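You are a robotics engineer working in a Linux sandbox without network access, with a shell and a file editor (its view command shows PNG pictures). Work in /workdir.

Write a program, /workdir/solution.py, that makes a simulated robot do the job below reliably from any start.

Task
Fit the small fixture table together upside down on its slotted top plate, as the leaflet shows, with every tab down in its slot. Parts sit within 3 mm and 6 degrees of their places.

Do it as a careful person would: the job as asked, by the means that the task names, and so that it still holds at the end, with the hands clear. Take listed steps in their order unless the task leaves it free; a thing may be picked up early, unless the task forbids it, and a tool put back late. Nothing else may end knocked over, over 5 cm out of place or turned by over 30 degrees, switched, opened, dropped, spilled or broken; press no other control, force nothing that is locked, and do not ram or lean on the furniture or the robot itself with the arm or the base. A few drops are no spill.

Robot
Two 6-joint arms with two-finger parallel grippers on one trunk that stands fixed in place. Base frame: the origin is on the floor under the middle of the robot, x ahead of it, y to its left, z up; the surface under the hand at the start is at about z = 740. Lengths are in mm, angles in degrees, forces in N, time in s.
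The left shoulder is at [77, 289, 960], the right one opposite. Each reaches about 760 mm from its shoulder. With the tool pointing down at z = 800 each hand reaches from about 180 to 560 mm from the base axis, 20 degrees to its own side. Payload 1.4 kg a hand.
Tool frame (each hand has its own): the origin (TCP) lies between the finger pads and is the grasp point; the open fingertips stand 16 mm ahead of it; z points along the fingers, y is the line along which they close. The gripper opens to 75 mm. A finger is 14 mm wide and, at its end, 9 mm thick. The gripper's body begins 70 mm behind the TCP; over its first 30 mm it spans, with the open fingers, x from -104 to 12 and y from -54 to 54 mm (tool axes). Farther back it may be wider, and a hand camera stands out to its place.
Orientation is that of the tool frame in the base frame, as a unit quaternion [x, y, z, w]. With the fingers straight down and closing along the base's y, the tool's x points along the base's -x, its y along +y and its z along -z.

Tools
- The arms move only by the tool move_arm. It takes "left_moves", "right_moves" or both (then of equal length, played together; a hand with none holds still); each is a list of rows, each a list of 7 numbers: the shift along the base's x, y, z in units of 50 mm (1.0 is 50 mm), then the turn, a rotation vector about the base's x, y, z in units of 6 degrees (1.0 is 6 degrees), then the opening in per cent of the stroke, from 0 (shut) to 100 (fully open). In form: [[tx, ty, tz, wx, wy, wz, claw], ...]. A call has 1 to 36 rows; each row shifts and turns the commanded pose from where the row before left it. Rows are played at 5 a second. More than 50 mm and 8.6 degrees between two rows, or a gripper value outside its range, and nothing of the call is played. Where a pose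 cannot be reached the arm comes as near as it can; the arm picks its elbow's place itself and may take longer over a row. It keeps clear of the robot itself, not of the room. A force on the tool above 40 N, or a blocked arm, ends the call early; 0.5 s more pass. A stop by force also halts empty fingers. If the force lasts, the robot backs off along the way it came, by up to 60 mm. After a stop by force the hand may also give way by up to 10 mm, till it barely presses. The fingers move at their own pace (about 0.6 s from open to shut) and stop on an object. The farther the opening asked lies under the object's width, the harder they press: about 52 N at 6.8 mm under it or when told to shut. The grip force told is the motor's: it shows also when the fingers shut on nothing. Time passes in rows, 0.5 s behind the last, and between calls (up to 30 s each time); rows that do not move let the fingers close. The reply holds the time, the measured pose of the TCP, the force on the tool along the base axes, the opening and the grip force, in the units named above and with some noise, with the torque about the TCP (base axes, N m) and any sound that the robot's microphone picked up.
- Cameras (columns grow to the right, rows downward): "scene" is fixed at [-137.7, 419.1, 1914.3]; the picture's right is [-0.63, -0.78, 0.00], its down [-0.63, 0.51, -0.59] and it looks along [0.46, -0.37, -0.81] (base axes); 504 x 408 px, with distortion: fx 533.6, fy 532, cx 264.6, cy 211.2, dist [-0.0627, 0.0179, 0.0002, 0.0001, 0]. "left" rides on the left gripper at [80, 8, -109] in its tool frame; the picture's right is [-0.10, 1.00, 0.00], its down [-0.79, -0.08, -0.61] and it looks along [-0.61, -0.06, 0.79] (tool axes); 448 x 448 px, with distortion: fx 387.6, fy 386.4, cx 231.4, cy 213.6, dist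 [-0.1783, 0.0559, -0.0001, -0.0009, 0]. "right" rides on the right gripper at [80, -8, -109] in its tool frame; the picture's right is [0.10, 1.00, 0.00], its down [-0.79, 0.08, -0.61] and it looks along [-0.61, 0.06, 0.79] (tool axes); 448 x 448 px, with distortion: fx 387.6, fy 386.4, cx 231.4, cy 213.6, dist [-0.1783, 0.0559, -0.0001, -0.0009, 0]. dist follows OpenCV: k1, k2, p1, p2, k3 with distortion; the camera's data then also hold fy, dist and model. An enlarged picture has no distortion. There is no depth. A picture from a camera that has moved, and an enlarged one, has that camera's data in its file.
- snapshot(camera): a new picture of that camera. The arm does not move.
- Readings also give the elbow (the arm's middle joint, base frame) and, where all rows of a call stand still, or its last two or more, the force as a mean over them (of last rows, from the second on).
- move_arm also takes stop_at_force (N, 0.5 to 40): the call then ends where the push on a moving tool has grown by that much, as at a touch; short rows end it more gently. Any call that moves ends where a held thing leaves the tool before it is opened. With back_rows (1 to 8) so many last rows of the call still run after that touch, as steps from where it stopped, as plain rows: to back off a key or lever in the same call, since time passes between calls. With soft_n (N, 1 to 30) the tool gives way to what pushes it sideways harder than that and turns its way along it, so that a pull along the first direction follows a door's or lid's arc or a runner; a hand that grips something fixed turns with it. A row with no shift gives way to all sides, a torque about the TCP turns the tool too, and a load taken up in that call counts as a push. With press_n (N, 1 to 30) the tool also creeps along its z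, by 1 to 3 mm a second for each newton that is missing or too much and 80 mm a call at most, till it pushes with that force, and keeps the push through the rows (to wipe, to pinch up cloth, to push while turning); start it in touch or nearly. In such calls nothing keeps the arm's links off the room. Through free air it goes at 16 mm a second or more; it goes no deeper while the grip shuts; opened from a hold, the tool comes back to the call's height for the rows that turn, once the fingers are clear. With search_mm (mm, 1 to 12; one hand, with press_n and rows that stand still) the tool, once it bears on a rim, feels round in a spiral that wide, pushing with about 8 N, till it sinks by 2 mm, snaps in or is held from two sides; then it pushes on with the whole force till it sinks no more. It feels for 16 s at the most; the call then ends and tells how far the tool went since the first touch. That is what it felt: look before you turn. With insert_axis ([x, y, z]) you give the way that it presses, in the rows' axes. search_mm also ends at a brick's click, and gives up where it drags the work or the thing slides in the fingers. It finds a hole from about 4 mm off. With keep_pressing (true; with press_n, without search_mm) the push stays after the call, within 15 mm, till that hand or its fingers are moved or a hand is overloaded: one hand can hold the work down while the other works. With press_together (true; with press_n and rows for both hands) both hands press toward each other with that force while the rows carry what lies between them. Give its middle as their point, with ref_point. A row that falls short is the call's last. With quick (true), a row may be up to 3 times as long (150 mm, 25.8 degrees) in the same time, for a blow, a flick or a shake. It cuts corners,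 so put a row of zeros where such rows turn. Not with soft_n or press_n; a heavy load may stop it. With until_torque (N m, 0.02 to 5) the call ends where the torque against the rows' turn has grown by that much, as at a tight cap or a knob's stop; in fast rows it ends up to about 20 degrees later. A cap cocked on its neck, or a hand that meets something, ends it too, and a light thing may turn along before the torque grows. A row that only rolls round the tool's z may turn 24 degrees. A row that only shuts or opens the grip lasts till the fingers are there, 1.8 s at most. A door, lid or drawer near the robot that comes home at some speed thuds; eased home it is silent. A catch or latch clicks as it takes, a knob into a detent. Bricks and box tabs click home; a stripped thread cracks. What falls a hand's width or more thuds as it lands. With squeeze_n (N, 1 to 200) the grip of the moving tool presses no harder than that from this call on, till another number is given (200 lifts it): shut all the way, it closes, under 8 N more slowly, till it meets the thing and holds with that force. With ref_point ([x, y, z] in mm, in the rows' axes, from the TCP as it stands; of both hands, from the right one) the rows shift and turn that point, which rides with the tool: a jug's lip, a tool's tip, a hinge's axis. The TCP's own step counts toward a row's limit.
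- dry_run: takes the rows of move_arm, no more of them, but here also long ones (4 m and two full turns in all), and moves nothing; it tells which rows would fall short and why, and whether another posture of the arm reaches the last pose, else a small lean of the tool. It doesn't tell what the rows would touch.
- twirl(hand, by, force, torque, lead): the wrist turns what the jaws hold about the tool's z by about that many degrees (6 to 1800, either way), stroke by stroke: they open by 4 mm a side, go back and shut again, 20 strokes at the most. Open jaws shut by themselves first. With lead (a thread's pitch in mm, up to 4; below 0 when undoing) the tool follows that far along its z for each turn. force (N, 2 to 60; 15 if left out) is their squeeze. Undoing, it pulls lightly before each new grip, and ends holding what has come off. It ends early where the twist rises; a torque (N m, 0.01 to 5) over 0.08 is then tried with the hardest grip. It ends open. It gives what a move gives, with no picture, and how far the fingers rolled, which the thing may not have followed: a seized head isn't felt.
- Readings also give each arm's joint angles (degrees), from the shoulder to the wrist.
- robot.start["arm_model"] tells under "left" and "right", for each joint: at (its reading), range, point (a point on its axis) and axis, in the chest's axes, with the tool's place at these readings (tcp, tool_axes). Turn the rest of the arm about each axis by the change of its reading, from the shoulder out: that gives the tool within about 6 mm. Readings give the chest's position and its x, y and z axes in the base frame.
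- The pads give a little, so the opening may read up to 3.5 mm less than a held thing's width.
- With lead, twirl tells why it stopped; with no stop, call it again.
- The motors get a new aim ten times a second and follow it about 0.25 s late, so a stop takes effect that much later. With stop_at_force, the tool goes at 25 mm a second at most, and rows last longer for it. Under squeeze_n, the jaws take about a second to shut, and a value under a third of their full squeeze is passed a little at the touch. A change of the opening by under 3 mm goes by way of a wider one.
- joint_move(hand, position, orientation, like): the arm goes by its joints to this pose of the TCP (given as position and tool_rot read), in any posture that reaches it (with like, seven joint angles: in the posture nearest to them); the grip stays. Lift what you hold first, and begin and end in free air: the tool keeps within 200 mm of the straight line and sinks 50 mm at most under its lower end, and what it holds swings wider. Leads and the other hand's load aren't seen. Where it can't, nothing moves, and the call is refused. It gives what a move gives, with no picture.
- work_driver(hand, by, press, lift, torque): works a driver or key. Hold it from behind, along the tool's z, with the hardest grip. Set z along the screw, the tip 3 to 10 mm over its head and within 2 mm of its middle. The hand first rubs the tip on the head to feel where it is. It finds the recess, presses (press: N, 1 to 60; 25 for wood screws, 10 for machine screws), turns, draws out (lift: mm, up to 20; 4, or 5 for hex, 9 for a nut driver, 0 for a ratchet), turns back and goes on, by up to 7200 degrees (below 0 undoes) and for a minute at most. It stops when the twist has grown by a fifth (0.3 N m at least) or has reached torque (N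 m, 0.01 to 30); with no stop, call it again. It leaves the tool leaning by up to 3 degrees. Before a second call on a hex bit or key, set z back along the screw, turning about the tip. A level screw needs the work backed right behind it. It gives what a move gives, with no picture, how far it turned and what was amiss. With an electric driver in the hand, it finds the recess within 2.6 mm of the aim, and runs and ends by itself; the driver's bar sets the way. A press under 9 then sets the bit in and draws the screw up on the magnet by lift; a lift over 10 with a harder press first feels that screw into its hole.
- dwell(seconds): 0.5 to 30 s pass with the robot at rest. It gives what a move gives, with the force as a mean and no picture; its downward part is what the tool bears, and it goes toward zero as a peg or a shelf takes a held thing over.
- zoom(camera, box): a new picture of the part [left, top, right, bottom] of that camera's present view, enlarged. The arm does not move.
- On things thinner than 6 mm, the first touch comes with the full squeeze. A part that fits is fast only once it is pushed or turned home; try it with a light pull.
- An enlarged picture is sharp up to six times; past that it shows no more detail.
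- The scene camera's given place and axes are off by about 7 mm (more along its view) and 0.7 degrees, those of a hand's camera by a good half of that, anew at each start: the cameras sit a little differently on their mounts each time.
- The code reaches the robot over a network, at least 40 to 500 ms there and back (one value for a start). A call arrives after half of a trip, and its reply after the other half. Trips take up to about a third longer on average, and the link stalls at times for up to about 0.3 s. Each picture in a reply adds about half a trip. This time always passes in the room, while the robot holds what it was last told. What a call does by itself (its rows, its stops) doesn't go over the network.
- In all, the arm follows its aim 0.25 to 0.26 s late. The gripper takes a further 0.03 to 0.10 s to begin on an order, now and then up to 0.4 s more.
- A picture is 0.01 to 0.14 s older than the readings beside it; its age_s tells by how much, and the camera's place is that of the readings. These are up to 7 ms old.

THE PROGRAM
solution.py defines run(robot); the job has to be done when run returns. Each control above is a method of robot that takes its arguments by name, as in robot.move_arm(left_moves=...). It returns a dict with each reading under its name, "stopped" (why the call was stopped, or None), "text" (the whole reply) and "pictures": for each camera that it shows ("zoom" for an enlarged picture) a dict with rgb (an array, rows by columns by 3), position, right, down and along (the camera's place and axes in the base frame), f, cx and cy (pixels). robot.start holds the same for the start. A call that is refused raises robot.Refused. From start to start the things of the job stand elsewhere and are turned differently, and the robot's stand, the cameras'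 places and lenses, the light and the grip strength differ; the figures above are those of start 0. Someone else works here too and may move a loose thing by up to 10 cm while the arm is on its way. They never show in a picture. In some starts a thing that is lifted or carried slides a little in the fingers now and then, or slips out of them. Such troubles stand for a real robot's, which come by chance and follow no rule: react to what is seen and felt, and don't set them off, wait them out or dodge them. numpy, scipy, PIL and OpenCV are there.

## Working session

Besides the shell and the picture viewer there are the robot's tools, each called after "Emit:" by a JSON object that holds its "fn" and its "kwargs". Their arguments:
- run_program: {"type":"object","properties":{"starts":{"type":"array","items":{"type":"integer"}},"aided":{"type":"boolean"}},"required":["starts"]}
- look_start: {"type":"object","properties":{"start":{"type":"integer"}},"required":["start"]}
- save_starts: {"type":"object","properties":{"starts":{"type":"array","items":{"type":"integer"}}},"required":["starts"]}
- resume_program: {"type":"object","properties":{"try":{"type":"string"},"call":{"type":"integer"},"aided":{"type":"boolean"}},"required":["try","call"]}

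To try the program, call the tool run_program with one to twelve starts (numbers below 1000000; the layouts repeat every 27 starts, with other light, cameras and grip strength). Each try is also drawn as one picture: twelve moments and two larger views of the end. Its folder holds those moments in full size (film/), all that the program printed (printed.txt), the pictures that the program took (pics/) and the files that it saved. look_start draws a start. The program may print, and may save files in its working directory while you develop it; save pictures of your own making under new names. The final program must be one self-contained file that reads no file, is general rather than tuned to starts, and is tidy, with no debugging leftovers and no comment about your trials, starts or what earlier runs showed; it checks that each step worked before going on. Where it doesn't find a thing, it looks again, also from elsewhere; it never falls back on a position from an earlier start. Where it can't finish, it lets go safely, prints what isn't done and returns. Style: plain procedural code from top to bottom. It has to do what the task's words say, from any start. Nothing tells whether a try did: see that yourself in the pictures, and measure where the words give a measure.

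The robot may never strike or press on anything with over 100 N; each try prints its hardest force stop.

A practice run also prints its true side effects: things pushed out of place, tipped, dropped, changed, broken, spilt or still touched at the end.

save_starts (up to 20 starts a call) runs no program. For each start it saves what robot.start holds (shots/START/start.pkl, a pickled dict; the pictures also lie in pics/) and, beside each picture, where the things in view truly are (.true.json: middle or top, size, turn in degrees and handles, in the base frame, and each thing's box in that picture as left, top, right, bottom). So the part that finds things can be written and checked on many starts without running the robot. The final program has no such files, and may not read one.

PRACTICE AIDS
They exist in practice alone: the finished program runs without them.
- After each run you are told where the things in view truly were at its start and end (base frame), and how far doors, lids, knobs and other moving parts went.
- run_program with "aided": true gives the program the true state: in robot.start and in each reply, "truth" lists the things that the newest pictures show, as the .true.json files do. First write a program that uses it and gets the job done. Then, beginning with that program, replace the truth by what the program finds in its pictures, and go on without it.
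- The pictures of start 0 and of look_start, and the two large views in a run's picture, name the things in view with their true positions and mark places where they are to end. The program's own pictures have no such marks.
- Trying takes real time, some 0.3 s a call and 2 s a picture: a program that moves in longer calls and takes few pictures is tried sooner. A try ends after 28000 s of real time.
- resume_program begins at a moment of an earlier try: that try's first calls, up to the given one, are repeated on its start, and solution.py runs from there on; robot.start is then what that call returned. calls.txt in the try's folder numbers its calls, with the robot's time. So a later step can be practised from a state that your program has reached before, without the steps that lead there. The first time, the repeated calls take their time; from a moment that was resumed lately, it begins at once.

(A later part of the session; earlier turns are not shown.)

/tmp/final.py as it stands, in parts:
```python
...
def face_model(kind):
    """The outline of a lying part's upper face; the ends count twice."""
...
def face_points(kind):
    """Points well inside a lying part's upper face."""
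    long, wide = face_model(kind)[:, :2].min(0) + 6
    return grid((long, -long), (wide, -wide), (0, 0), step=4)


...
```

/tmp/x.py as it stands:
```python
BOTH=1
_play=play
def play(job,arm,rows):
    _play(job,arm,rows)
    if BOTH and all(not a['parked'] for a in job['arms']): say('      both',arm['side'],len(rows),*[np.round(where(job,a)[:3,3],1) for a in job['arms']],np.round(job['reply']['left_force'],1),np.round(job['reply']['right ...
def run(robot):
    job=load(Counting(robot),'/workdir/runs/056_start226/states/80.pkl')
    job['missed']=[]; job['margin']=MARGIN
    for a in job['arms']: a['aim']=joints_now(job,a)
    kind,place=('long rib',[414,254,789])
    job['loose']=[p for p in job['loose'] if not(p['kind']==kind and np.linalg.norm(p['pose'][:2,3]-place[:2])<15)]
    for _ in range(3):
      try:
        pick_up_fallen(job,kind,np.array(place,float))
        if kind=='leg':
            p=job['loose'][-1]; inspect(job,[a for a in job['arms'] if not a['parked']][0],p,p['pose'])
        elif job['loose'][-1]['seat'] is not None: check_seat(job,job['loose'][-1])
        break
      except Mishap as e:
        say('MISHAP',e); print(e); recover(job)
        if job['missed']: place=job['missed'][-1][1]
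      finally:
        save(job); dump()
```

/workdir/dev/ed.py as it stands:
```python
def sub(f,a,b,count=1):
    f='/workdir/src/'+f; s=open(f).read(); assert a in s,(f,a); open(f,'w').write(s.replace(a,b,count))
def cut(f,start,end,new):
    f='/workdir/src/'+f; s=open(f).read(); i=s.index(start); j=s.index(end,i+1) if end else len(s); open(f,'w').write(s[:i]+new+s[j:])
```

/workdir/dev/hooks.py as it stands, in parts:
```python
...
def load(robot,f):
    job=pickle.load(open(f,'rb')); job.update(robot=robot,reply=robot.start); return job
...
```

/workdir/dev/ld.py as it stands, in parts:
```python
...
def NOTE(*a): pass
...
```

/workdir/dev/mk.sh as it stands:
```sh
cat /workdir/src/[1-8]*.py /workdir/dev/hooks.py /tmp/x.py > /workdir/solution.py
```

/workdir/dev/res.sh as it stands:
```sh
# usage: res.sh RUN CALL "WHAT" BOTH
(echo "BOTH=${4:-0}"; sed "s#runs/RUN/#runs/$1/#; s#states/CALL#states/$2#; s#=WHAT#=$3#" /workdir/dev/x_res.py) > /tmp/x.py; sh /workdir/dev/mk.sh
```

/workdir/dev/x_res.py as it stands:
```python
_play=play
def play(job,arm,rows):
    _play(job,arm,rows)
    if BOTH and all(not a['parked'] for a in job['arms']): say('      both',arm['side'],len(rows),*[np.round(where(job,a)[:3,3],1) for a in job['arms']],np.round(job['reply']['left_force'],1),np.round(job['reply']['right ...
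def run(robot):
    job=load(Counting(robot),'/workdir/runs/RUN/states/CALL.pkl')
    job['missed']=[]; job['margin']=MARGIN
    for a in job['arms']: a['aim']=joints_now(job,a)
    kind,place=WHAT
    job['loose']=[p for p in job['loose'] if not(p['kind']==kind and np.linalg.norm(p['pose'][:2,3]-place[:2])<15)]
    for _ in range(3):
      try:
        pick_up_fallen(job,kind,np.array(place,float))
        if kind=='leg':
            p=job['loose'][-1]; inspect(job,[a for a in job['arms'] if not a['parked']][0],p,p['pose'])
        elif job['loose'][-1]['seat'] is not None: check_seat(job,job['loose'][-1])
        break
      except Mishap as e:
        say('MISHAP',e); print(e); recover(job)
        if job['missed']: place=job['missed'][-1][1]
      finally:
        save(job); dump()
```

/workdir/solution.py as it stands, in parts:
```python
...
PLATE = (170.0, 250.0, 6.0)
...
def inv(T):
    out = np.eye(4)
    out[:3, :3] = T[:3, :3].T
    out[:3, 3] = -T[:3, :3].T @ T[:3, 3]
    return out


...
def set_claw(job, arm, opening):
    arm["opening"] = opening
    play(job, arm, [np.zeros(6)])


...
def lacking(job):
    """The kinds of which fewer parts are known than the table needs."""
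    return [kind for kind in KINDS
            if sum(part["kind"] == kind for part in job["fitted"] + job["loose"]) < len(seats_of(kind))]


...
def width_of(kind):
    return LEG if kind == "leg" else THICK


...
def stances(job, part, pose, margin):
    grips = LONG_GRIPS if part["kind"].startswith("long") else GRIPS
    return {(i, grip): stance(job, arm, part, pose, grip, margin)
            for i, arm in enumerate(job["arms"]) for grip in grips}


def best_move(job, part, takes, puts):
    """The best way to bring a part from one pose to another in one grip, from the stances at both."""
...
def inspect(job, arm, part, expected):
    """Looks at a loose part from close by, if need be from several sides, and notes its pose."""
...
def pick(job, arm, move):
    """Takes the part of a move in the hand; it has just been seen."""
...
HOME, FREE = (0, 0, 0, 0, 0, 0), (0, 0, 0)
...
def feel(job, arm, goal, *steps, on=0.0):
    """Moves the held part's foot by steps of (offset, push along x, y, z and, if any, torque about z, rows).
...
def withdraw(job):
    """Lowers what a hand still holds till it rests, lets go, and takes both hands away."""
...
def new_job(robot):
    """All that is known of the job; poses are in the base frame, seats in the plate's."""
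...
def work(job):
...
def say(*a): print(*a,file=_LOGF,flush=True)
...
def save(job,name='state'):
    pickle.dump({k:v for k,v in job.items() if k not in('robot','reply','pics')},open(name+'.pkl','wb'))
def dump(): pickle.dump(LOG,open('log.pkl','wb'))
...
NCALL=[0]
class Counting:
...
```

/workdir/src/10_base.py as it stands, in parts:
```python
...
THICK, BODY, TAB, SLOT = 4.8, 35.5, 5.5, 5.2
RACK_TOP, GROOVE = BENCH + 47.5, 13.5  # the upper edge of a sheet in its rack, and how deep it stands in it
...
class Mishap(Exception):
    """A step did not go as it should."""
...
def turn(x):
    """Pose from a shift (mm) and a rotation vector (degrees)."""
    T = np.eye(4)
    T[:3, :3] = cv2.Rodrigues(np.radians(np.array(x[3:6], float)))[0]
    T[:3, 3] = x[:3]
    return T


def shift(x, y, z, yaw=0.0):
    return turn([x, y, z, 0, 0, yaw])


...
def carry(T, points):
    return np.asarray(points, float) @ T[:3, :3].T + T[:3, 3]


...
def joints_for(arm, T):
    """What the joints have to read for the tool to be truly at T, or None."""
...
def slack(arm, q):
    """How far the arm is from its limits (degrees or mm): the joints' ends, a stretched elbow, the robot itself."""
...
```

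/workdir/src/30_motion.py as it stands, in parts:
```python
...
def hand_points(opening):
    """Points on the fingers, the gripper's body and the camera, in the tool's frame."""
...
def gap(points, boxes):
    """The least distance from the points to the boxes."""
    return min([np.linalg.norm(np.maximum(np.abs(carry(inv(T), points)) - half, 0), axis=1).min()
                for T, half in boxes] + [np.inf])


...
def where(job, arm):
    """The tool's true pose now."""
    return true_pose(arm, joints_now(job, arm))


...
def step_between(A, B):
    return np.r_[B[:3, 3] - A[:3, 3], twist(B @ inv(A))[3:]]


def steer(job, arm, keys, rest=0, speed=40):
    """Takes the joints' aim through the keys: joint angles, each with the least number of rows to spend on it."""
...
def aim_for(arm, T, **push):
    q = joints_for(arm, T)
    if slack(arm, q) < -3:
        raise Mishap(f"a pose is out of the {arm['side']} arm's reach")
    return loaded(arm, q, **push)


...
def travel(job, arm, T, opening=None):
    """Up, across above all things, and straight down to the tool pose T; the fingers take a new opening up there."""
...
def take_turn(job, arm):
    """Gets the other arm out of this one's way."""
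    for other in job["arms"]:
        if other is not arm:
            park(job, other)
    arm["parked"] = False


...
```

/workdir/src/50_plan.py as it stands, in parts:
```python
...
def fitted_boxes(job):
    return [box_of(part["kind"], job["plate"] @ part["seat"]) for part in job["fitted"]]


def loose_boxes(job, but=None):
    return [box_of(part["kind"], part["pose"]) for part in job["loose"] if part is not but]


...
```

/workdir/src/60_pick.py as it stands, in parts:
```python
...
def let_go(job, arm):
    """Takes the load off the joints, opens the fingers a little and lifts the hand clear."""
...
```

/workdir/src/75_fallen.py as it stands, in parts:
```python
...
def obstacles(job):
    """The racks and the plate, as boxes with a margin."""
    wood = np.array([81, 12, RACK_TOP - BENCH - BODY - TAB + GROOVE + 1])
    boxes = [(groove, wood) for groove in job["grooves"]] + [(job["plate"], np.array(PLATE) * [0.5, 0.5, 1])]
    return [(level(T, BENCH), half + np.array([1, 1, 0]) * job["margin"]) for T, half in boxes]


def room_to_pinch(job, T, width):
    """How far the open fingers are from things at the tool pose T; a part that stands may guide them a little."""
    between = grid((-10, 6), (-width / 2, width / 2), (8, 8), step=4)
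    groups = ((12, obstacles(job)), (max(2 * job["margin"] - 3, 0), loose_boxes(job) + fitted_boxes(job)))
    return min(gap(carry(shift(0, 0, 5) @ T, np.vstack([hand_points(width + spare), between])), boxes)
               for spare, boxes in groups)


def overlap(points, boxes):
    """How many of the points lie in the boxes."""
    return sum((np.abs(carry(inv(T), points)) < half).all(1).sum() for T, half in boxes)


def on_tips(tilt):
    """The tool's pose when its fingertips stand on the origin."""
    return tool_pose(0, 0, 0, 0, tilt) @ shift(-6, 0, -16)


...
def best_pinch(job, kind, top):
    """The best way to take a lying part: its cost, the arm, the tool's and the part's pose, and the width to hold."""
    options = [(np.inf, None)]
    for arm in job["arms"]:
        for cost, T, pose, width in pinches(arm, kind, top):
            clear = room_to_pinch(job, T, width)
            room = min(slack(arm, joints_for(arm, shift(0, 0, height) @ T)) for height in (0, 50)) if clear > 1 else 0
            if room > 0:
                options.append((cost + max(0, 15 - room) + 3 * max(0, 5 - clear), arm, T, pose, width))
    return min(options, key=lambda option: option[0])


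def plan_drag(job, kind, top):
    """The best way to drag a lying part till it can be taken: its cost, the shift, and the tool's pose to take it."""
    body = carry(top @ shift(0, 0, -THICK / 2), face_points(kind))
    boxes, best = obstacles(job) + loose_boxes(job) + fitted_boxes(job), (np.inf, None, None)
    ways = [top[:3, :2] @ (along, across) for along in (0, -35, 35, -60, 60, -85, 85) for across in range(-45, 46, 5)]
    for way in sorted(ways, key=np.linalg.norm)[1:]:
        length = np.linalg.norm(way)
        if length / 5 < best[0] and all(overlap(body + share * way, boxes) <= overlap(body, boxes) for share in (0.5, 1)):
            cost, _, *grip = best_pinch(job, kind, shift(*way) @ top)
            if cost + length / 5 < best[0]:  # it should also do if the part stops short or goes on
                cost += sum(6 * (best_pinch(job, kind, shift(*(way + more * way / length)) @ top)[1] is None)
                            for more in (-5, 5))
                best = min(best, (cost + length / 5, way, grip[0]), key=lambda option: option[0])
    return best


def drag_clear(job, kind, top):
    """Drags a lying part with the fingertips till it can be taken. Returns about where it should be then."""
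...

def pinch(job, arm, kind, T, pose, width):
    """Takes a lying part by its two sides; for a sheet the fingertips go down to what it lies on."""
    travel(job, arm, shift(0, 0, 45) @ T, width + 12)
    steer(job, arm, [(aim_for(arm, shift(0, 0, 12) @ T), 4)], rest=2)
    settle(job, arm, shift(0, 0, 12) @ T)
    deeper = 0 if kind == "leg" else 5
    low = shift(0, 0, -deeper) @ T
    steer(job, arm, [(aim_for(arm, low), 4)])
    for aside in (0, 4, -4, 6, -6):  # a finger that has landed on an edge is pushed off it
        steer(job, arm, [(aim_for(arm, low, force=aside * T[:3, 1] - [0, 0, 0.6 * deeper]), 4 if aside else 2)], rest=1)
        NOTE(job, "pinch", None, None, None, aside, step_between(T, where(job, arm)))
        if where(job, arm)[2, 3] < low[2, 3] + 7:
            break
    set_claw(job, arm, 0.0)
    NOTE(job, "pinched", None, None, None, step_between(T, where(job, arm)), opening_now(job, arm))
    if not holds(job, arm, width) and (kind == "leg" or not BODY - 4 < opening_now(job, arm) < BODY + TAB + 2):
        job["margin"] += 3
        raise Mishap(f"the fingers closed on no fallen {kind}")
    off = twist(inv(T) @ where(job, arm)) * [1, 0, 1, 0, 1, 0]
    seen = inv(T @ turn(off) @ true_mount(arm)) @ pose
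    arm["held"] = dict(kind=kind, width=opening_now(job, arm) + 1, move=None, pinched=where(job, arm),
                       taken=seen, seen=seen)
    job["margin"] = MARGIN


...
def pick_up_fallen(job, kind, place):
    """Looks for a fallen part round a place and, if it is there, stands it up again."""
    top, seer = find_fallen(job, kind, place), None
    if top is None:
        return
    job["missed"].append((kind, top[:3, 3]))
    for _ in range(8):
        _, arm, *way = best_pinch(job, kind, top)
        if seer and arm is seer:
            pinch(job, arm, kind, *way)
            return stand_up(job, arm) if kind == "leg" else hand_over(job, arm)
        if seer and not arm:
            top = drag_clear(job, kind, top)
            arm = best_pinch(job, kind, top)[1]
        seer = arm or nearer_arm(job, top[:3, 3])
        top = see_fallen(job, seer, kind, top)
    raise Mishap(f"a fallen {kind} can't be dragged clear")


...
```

View /workdir/view/a.png

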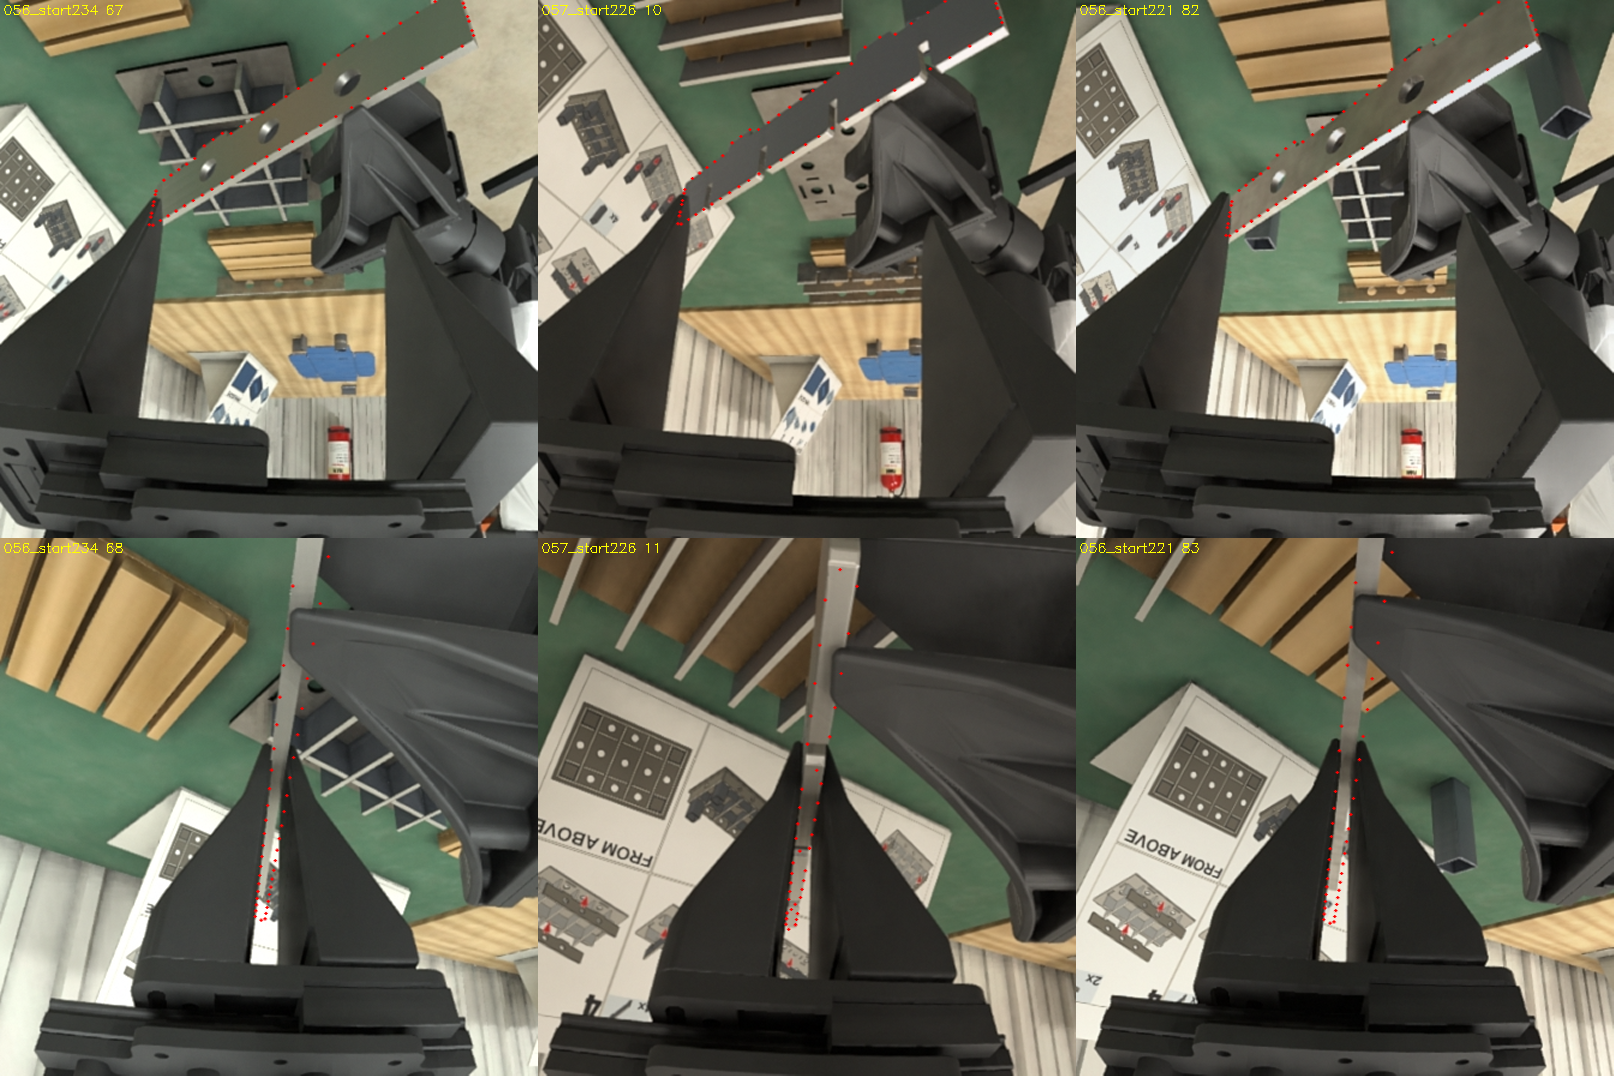

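```bash
cd /workdir; cat > /tmp/e.py <<'E'
exec(open('dev/ed.py').read())
F='75_fallen.py'
sub(F,'TAB + GROOVE + 1])','TAB + GROOVE])')
sub(F,'carry(shift(0, 0, 5) @ T, np.vstack','carry(shift(0, 0, 3) @ T, np.vstack')
sub(F,'3 * max(0, 5 - clear)','3 * max(0, 4 - clear)')
cut(F,'def plan_drag','def pinch(','''def plan_shove(job, kind, top):
    """The best shift of a lying part, along or across it, after which it can be taken, or None."""
    body = carry(top @ shift(0, 0, -THICK / 2), face_points(kind))
    boxes, best = obstacles(job) + loose_boxes(job) + fitted_boxes(job), (np.inf, None)
    ways = [(length / 10, length, top[:3, 0]) for length in range(25, 101, 15)]
    ways += [(4 + length / 5, length, top[:3, 1]) for length in range(5, 46, 5)]
    for (cost, length, axis), sign in itertools.product(sorted(ways, key=lambda way: way[0]), (1, -1)):
        way = sign * length * axis
        if cost < best[0] and all(overlap(body + share * way, boxes) <= overlap(body, boxes) for share in (0.5, 1)):
            short, there, beyond = (best_pinch(job, kind, shift(*share * way) @ top)[0] for share in (0.75, 1, 1.25))
            cost += there + 6 * (short == np.inf) + 6 * (beyond == np.inf)
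            best = (cost, way) if cost < best[0] else best
    return best[1]


def best_touch(job, kind, top, way):
    """The arm and the tool's pose to shove a lying part with, and whether it is pushed at its end or dragged."""
    boxes, along = obstacles(job) + loose_boxes(job) + fitted_boxes(job), top[:3, 0] @ way
    spots = [(x, False) for x in (0, -30, 30)]
    spots += [(-np.sign(along) * (face_model(kind)[:, 0].max() + 18), True)] if abs(along) > 1 else []
    options = []
    for (x, at_end), tilt, arm, yaw in itertools.product(spots, (8, 22, 36), job["arms"], (0, 180)):
        T = top @ shift(x, 0, -THICK * at_end, yaw) @ shift(-6, 0, 0) @ on_tips(tilt)
        ends = (T, shift(*way) @ T)
        room = min(slack(arm, joints_for(arm, end)) for end in ends)
        clear = min(gap(carry(end, hand_points(0.0))[::2] + [0, 0, 3], boxes) for end in ends)
        options.append((min(room, 12) + 4 * min(clear, 3) + 10 * at_end - 99 * (room < 0), arm, T, at_end))
    return max(options, key=lambda option: option[0])[1:]


def shove_clear(job, kind, top):
    """Shoves a lying part with the fingertips till it can be taken. Returns about where it should be then."""
    way = plan_shove(job, kind, top)
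    if way is None:
        job["margin"] -= 3
        raise Mishap(f"a fallen {kind} can't be got at")
    arm, T, at_end = best_touch(job, kind, top, way)
    press = np.array([0, 0, -2 if at_end else -8])
    take_turn(job, arm)
    travel(job, arm, shift(0, 0, 25) @ T, 0.0)
    steer(job, arm, [(aim_for(arm, T), 4), (aim_for(arm, T, force=press), 3)], rest=1)
    start, along = where(job, arm), way / np.linalg.norm(way)
    length = np.linalg.norm(way) + 9 + 8 * at_end  # the joints have some play
    for pull in range(10):
        aim = aim_for(arm, shift(*length * along) @ (T if at_end else start), force=pull * along + press)
        steer(job, arm, [(aim, 3 if pull else 10)], rest=1)
        NOTE(job, "  shove", None, None, None, way, at_end, step_between(T, where(job, arm)))
        if step_between(start, where(job, arm))[:3] @ along > length - 3:
            break
    let_go(job, arm)
    return shift(*way) @ top


''')
sub(F,'top = drag_clear(job','top = shove_clear(job')
sub(F,"can't be dragged clear","can't be shoved clear")
E
python3 /tmp/e.py; python3 - <<'E'
exec(open('dev/ld.py').read())
for run,call,kind,tw in (('056_start226',108,'long rib',[411.5,217.6,747.1,0,0,-1.8]),('056_start241',191,'cross rib',None),('056_start216',140,'cross rib',None)):
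    job=pickle.load(open(f'runs/{run}/states/{call}.pkl','rb')); job['margin']=3
    ls=[l for l in open(f'runs/{run}/log.txt') if ' lying ' in l]
    if '226' in run: ls+=[l for l in open(f'runs/057_start226/log.txt') if ' lying ' in l]
    for l in ls[:2]+ls[-4:]:
        tw=np.array(l.split('[')[1].split(']')[0].split(),float); top=turn(tw)
        t=time.time(); b=best_pinch(job,kind,top); d=plan_shove(job,kind,top); bt=best_touch(job,kind,top,d) if d is not None else None
        print(run,tw,'%.1f'%b[0],d,bt and (bt[0]['side'],bt[1][:3,3],bt[2]),'%.1f s'%(time.time()-t))
E
sh dev/res.sh 056_start241 191 "('cross rib',[441,-121,788])" 0
```

```text
056_start226 [411.5 217.6 747.1  -0.    0.   -1.8] inf [-69.97   2.2   -0.  ] ('left', array([540.65, 213.54, 758.98]), True) 9.5 s
056_start226 [410.7 210.4 747.1  -0.    0.1   1.5] inf [-69.98  -1.83   0.12] ('left', array([539.89, 213.78, 758.75]), True) 9.1 s
056_start226 [363.6 201.8 747.3   0.    0.   -0.5] inf [-25.     0.22  -0.  ] ('left', array([492.81, 200.67, 759.18]), True) 12.9 s
056_start226 [363.7 197.6 746.9  -0.    0.   -1. ] inf [-25.     0.44  -0.  ] ('left', array([492.9 , 195.34, 758.78]), True) 12.2 s
056_start226 [363.1 196.4 746.6  -0.    0.   -1.3] inf [-24.99   0.57  -0.  ] ('left', array([492.28, 193.47, 758.48]), True) 14.9 s
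056_start226 [355.5 196.1 747.    0.    0.   -1.5] 19.8 [ 0.52 19.99  0.  ] ('left', array([353.22, 196.16, 763.68]), False) 12.6 s
056_start241 [419.  -71.  754.2   7.9   2.2 -13.7] inf [24.27 -5.83 -1.36] ('right', array([417.14, -72.81, 770.83]), False) 3.1 s
056_start241 [419.  -68.5 754.5   7.9   2.2 -13.7] inf [24.27 -5.83 -1.36] ('right', array([417.14, -70.31, 771.13]), False) 4.8 s
056_start241 [422.1 -74.7 752.9   7.8   2.1  -4.9] inf [0.88 9.87 1.34] ('right', array([420.34, -76.8 , 769.51]), False) 4.4 s
056_start241 [424.3 -75.1 748.7   0.    0.   -4.6] inf [ 1.2  14.95  0.  ] ('left', array([413.78, -74.25, 765.17]), False) 6.3 s
056_start241 [425.  -86.8 745.8   0.    0.   -0.2] inf [85.  -0.3  0. ] ('right', array([422.71, -86.79, 762.48]), False) 4.8 s
056_start241 [425.1 -81.6 746.   -0.    0.    3.8] inf [69.85  4.64  0.  ] ('right', array([422.82, -81.75, 762.68]), False) 4.8 s
056_start216 [ 547.4 -327.9  768.1    0.     0.     1. ] inf [-0.17 10.    0.  ] ('right', array([ 545.12, -327.94,  784.78]), False) 9.5 s
056_start216 [ 547.4 -327.6  768.4    0.     0.     1.4] inf [-0.24 10.    0.  ] ('right', array([ 545.12, -327.66,  785.08]), False) 10.6 s
056_start216 [ 549.8 -318.8  768.5   -0.     0.1   -0.3] 7.3 [-25.     0.13   0.04] ('right', array([ 634.89, -319.25,  780.63]), True) 12.6 s
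056_start216 [ 549.8 -318.7  768.5   -0.     0.1   -0.4] 7.3 [-40.     0.28   0.07] ('right', array([ 634.89, -319.29,  780.63]), True) 11.5 s
056_start216 [ 549.8 -318.2  768.1    0.     0.    -0.2] 7.3 [-25.     0.09  -0.  ] ('right', array([ 634.87, -318.5 ,  780.38]), True) 11.8 s
056_start216 [ 549.9 -318.9  768.2   -0.     0.    -0.2] 7.3 [-25.     0.09  -0.  ] ('right', array([ 634.97, -319.2 ,  780.48]), True) 11.3 s
```

```bash
cd /workdir; cat > /tmp/e.py <<'E'
exec(open('dev/ed.py').read())
F='75_fallen.py'
cut(F,'def plan_shove','def shove_clear','''def best_touch(job, kind, top, way, boxes):
    """How to shove a lying part: a cost, the arm, the tool's pose, and whether it is pushed at its end or dragged."""
    along, options = top[:3, 0] @ way, []
    spots = [(x, False) for x in (0, -30, 30)]
    spots += [(-np.sign(along) * (face_model(kind)[:, 0].max() + 18), True)] if abs(along) > 1 else []
    for (x, at_end), tilt, arm, yaw in itertools.product(spots, (8, 22, 36), job["arms"], (0, 180)):
        T = top @ shift(x, 0, -THICK * at_end, yaw) @ shift(-6, 0, 0) @ on_tips(tilt)
        ends = (T, shift(*way) @ T)
        room = min(slack(arm, joints_for(arm, end)) for end in ends)
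        clear = min(gap(carry(end, hand_points(0.0))[::2] + [0, 0, 3], boxes) for end in ends)
        cost = max(0, 12 - room) + 7 * max(0, 3 - clear) + 12 * (not at_end) + 99 * (room < 0)
        options.append((cost, arm, T, at_end))
    return min(options, key=lambda option: option[0])


def plan_shove(job, kind, top):
    """The best shift of a lying part, along or across it, after which it can be taken, and its touch; or None."""
    body = carry(top @ shift(0, 0, -THICK / 2), face_points(kind))
    boxes, best = obstacles(job) + loose_boxes(job) + fitted_boxes(job), (np.inf, None)
    ways = [(length / 8, length, top[:3, 0]) for length in range(25, 116, 15)]
    ways += [(length / 8, length, top[:3, 1]) for length in range(5, 46, 5)]
    for (cost, length, axis), sign in itertools.product(sorted(ways, key=lambda way: way[0]), (1, -1)):
        way = sign * length * axis
        if any(overlap(body + share * way, boxes) > overlap(body, boxes) for share in (0.5, 1)):
            continue
        cost += best_pinch(job, kind, shift(*way) @ top)[0] if cost < best[0] else 0
        if cost < best[0]:  # it should also do if the part stops short or goes farther
            more, *touch = best_touch(job, kind, top, way, boxes)
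            more += sum(5 * (best_pinch(job, kind, shift(*share * way) @ top)[1] is None) for share in (0.75, 1.25))
            best = min(best, (cost + more, (way, *touch)), key=lambda option: option[0])
    return best[1]


''')
sub(F,'''    way = plan_shove(job, kind, top)
    if way is None:''','''    plan = plan_shove(job, kind, top)
    if plan is None:''')
sub(F,'arm, T, at_end = best_touch(job, kind, top, way)','way, arm, T, at_end = plan')
E
python3 /tmp/e.py; python3 - <<'E'
exec(open('dev/ld.py').read())
for run,call,kind,tw in (('056_start226',108,'long rib',[411.5,217.6,747.1,0,0,-1.8]),('056_start241',191,'cross rib',None),('056_start216',140,'cross rib',None)):
    job=pickle.load(open(f'runs/{run}/states/{call}.pkl','rb')); job['margin']=3
    ls=[l for l in open(f'runs/{run}/log.txt') if ' lying ' in l]
    if '241' in run: print(job['plate'][:3,3],[(p['kind'],p['pose'][:2,3].round()) for p in job['loose']])
    for l in ls[:1]+ls[-2:]:
        tw=np.array(l.split('[')[1].split(']')[0].split(),float); top=turn(tw)
        t=time.time(); b=best_pinch(job,kind,top); d=plan_shove(job,kind,top)
        print(run,tw,'%.1f'%b[0],d and (d[0],d[1]['side'],d[2][:3,3],d[3]),'%.1f s'%(time.time()-t))
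E
sh dev/res.sh 056_start241 191 "('cross rib',[441,-121,788])" 0
```

```text
056_start226 [411.5 217.6 747.1  -0.    0.   -1.8] inf (array([-54.97,   1.73,  -0.  ]), 'left', array([540.65, 213.54, 758.98]), True) 9.5 s
056_start226 [410.4 210.4 747.2  -0.    0.1   1.6] inf (array([-69.97,  -1.95,   0.12]), 'left', array([539.58, 214.01, 758.85]), True) 10.0 s
056_start226 [410.2 210.4 746.9  -0.    0.1   1.5] inf (array([-69.98,  -1.83,   0.12]), 'left', array([539.39, 213.78, 758.55]), True) 8.5 s
[386.09  64.26 746.71] [('leg', array([ 229., -250.])), ('leg', array([ 320., -112.])), ('leg', array([220.,  48.])), ('leg', array([ 254., -337.])), ('long apron', array([398., 358.])), ('cross rib', array([ 442., -202.])), ('cross rib', array([ 442., -163.])), ('short apron', array([ 443., -284.])), ('cross rib', array([ 442., -244.])), ('long apron', array([398., 405.])), ('short apron', array([ 443., -322.]))]
056_start241 [419.  -71.  754.2   7.9   2.2 -13.7] inf (array([2.39, 9.62, 1.32]), 'right', array([417.14, -72.81, 770.83]), False) 7.6 s
056_start241 [425.  -86.8 745.8   0.    0.   -0.2] inf (array([85. , -0.3,  0. ]), 'right', array([422.71, -86.79, 762.48]), False) 18.3 s
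056_start241 [425.1 -81.6 746.   -0.    0.    3.8] inf (array([69.85,  4.64,  0.  ]), 'right', array([422.82, -81.75, 762.68]), False) 14.7 s
056_start216 [ 547.4 -327.9  768.1    0.     0.     1. ] inf (array([-0.17, 10.  ,  0.  ]), 'right', array([ 545.12, -327.94,  784.78]), False) 15.2 s
056_start216 [ 549.8 -318.2  768.1    0.     0.    -0.2] 7.3 (array([-25.  ,   0.09,  -0.  ]), 'right', array([ 634.87, -318.5 ,  780.38]), True) 14.6 s
056_start216 [ 549.9 -318.9  768.2   -0.     0.    -0.2] 7.3 (array([-25.  ,   0.09,  -0.  ]), 'right', array([ 634.97, -319.2 ,  780.48]), True) 9.1 s
```

```bash
cd /workdir; python3 - <<'E'
exec(open('dev/ed.py').read())
F='75_fallen.py'
sub(F,'-2 if at_end else -8])','-2 if at_end else -14])')
sub(F,'for pull in range(10):','for pull in np.arange(0, 15, 1.3):')
E
sh dev/res.sh 056_start241 191 "('cross rib',[441,-121,788])" 0
```

```text
(no output)
```

Emit:
{"fn": "resume_program", "kwargs": {"try": "056_start241", "call": 191}}

```text
start 241: the program ran to its end; ended at 537 s after 33 calls; force stops 0; side effects: none; picture: runs/058_start241/film.png
truly, at the start (base frame, mm): long rib middle [404.0, 307.0, 767.0], turned 0.0 degrees; long rib middle [404.0, 261.0, 767.0], turned 0.0 degrees; cross rib middle [444.0, -125.0, 767.0], turned 0.0 degrees; cross rib middle [444.0, -165.0, 767.0], turned 0.0 degrees; cross rib middle [444.0, -205.0, 767.0], turned 0.0 degrees; cross rib middle [444.0, -245.0, 767.0], turned 0.0 degrees; long apron middle [404.0, 399.0, 767.0], turned 0.0 degrees; long apron middle [404.0, 353.0, 767.0], turned 0.0 degrees; short apron middle [444.0, -285.0, 767.0], turned 0.0 degrees; short apron middle [444.0, -325.0, 767.0], turned 0.0 degrees; square leg middle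 [256.0, -339.0, 785.0], turned 34.0 degrees; square leg middle [224.0, 45.0, 785.0], turned -15.0 degrees; square leg middle [323.0, -115.0, 785.0], turned 132.0 degrees; square leg middle [231.0, -251.0, 785.0], turned -97.0 degrees; slotted top plate middle [389.0, 60.0, 743.0], turned -90.0 degrees; leaflet middle [725.0, -58.0, 873.0], turned -81.0 degrees
truly, at the end (base frame, mm): long rib middle [350.0, 60.0, 761.0], turned -90.0 degrees; long rib middle [428.0, 60.0, 761.0], turned -90.0 degrees; cross rib middle [442.0, -125.0, 767.0], turned 0.0 degrees; cross rib middle [444.0, -165.0, 767.0], turned 0.0 degrees; cross rib middle [444.0, -205.0, 767.0], turned 0.0 degrees; cross rib middle [444.0, -245.0, 767.0], turned 0.0 degrees; long apron middle [404.0, 399.0, 767.0], turned 0.0 degrees; long apron middle [404.0, 353.0, 767.0], turned 0.0 degrees; short apron middle [444.0, -285.0, 767.0], turned 0.0 degrees; short apron middle [444.0, -325.0, 767.0], turned 0.0 degrees; square leg middle [256.0, -339.0, 785.0], turned 34.0 degrees; square leg middle [224.0, 45.0, 785.0], turned -15.0 degrees; square leg middle [324.0, -115.0, 785.0], turned 133.0 degrees; square leg middle [231.0, -251.0, 785.0], turned -97.0 degrees; slotted top plate middle [389.0, 60.0, 743.0], turned -90.0 degrees; leaflet middle [725.0, -58.0, 873.0], turned -81.0 degrees
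```

```bash
cd /workdir; cut -c1-150 $(ls -d runs/058*)/log.txt | grep -v " plate " | head -90
```

```text
 448.2 fallen #0 0.84 [ 420.  -119.8  769.5    0.     0.   -15.7]
 464.1 inspect #1 leg 0.99 [0.2 0.7 0.  0.  0.  0.1] [ 0.   0.  -0.6  0.   0.  -0.1]
 464.1 inspect #1 cross rib 1.00 [-2.   1.5  0.   0.   0.   0.6] [ 0.4  0.1 -0.   0.  -0.  -0.3]
 464.1 inspect #1 cross rib 1.00 [-2.  3.  0.  0.  0.  0.] [ 0.2 -0.3 -0.1  0.  -0.   0.3]
 464.1 lying #1 0.94 [ 416.8 -116.4  769.4    0.     0.   -15.8]
 475.1 pinch  0 [ -2.7   3.3 -12.8   0.5   0.4   0. ]
 476.3 pinched  [ -3.1   3.2 -13.1   0.4   0.7   0. ] 40.3
 487.1 OFFER  [ 63.5  47.8 114.3 -74.5 107.5  90.2] 40.3 (12, 0.0) [ 441.9 -122.1] False
 492.6 offered #2 0.82 [ 7.5  0.2 -0.2 -0.5 -1.7  0.1]
 499.6 above  [ 0.   1.4  3.6  0.1 -0.4  0.3]
 501.9 grasp  [-1.2  1.5 -0.1  0.5 -0.  -0.2] 4.4
 501.9 held #3 0.60 60 [ 0.   0.1 -0.  -0.   0.  -0. ]
 521.2   feel  [ 0.  -7.  27.8 -3.   3.8  0. ] -> [-0.9 -6.3 27.1 -2.8  3.8 -0.2]
 523.5   feel  [ 0.  -7.  17.8 -3.   3.8  0. ] -> [ 0.  -6.  19.5 -2.8  3.6 -0.2]
 526.7   feel  [ 0.   2.  19.5 -3.   3.8  0. ] -> [-10.    2.8   8.4  -2.7   5.9   0.4]
 528.1   feel  [0.  0.8 6.4 0.  1.1 0. ] -> [-4.6 -0.8  1.8 -1.   1.8  0.1]
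 530.4   feel  [ 0.   0.8 -0.2  0.   0.   0. ] -> [ 1.4 -1.4 -0.5 -0.9 -0.3  0.1]
 532.0   feel  [0.  0.8 0.  0.  0.  0. ] -> [ 0.   1.6 -0.7 -0.2 -0.1  0.3]
```

```bash
cd /workdir; diff dev/x_drop2.py dev/x_drop3.py; cat > dev/x_drop4.py <<'E'
class Done(BaseException): pass
_next_move=next_move; DROPPED=[]
def forced(job):
    rng=np.random.default_rng(int(job['robot'].start['pictures']['scene']['rgb'].sum())%100000)
    parts=[p for p in job['loose'] if p['kind']!='leg']; rng.shuffle(parts); near=rng.random()<0.65
    if near: parts.sort(key=lambda p:gap([p['pose'][:3,3]],[(job['plate'],np.array(PLATE)/2)])+rng.uniform(0,40))
    for part in parts:
        st=stances(job,part,part['pose'],0); move=best_move(job,part,st,st)
        if move['cost']<15 and not move['blockers']: break
    kind=part['kind']; arm=move['arm']; job['move']=move
    take_turn(job,arm); inspect(job,arm,part,move['source']); pick(job,arm,move); goal=part['pose']; s=rng.choice([-1,1])
    if near: s=-np.sign(carry(inv(goal),job['plate'][:3,3])[1]); off=(rng.uniform(-15,15),-s*rng.uniform(8,22),22,12*s,0,rng.uniform(-3,3))
    else: off=(0,-5*s,18,12*s,0,0)
    feel(job,arm,goal,((0,0,24,0,0,0),FREE,4),(off,FREE,5),(off,FREE,2))
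    say('FORCED',kind,arm['side'],goal[:2,3].round(),np.round(off),near)
    held,arm['held']=arm['held'],None; set_claw(job,arm,width_of(kind)*1.6+20); q=joints_for(arm,shift(0,0,50)@where(job,arm))
    if q is not None: steer(job,arm,[(q,4)])
    set_claw(job,arm,0.0); arm['held']=held
    raise Mishap('forced drop')
def next_move(job,kind):
    if not DROPPED: DROPPED.append(1); forced(job)
    if not lacking(job): raise Done
    return _next_move(job,kind) if not any(p['kind']==kind for p in job['loose']) else (_ for _ in ()).throw(Mishap('still lacking'))
_puf=pick_up_fallen
def pick_up_fallen(job,kind,place):
    os.makedirs('states',exist_ok=True); save(job,'states/%d'%NCALL[0]); say('---- call',NCALL[0],'FALLEN',kind,place.round(),'pics',len(LOG)); return _puf(job,kind,place)
def run(robot):
    job=new_job(Counting(robot))
    try: work(job)
    except Done:
        say('DONE',[(p['kind'],p['pose'][:2,3].round()) for p in job['loose']]); withdraw(job); print("lacking",lacking(job))
    finally:
        save(job); dump()
E
cp dev/x_drop4.py /tmp/x.py; sh dev/mk.sh; python3 -m py_compile solution.py
```

```text
0a1
> ONPLATE=0.25; STOP=False; NOFORCE=0
31c32
< def run(robot):
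---
> def _run(robot):
37a39,44
> def run(robot):
>     global KINDSET,WHEN
>     rng=np.random.default_rng(int(robot.start['pictures']['left']['rgb'].sum())%100000)
>     WHEN=['long rib','cross rib','cross rib','long apron','short apron','leg','leg'][rng.integers(7)]; KINDSET=[WHEN]
>     if abs(robot.start['left_position'][0]-NOFORCE)<0: WHEN=None
>     return _run(robot)
```

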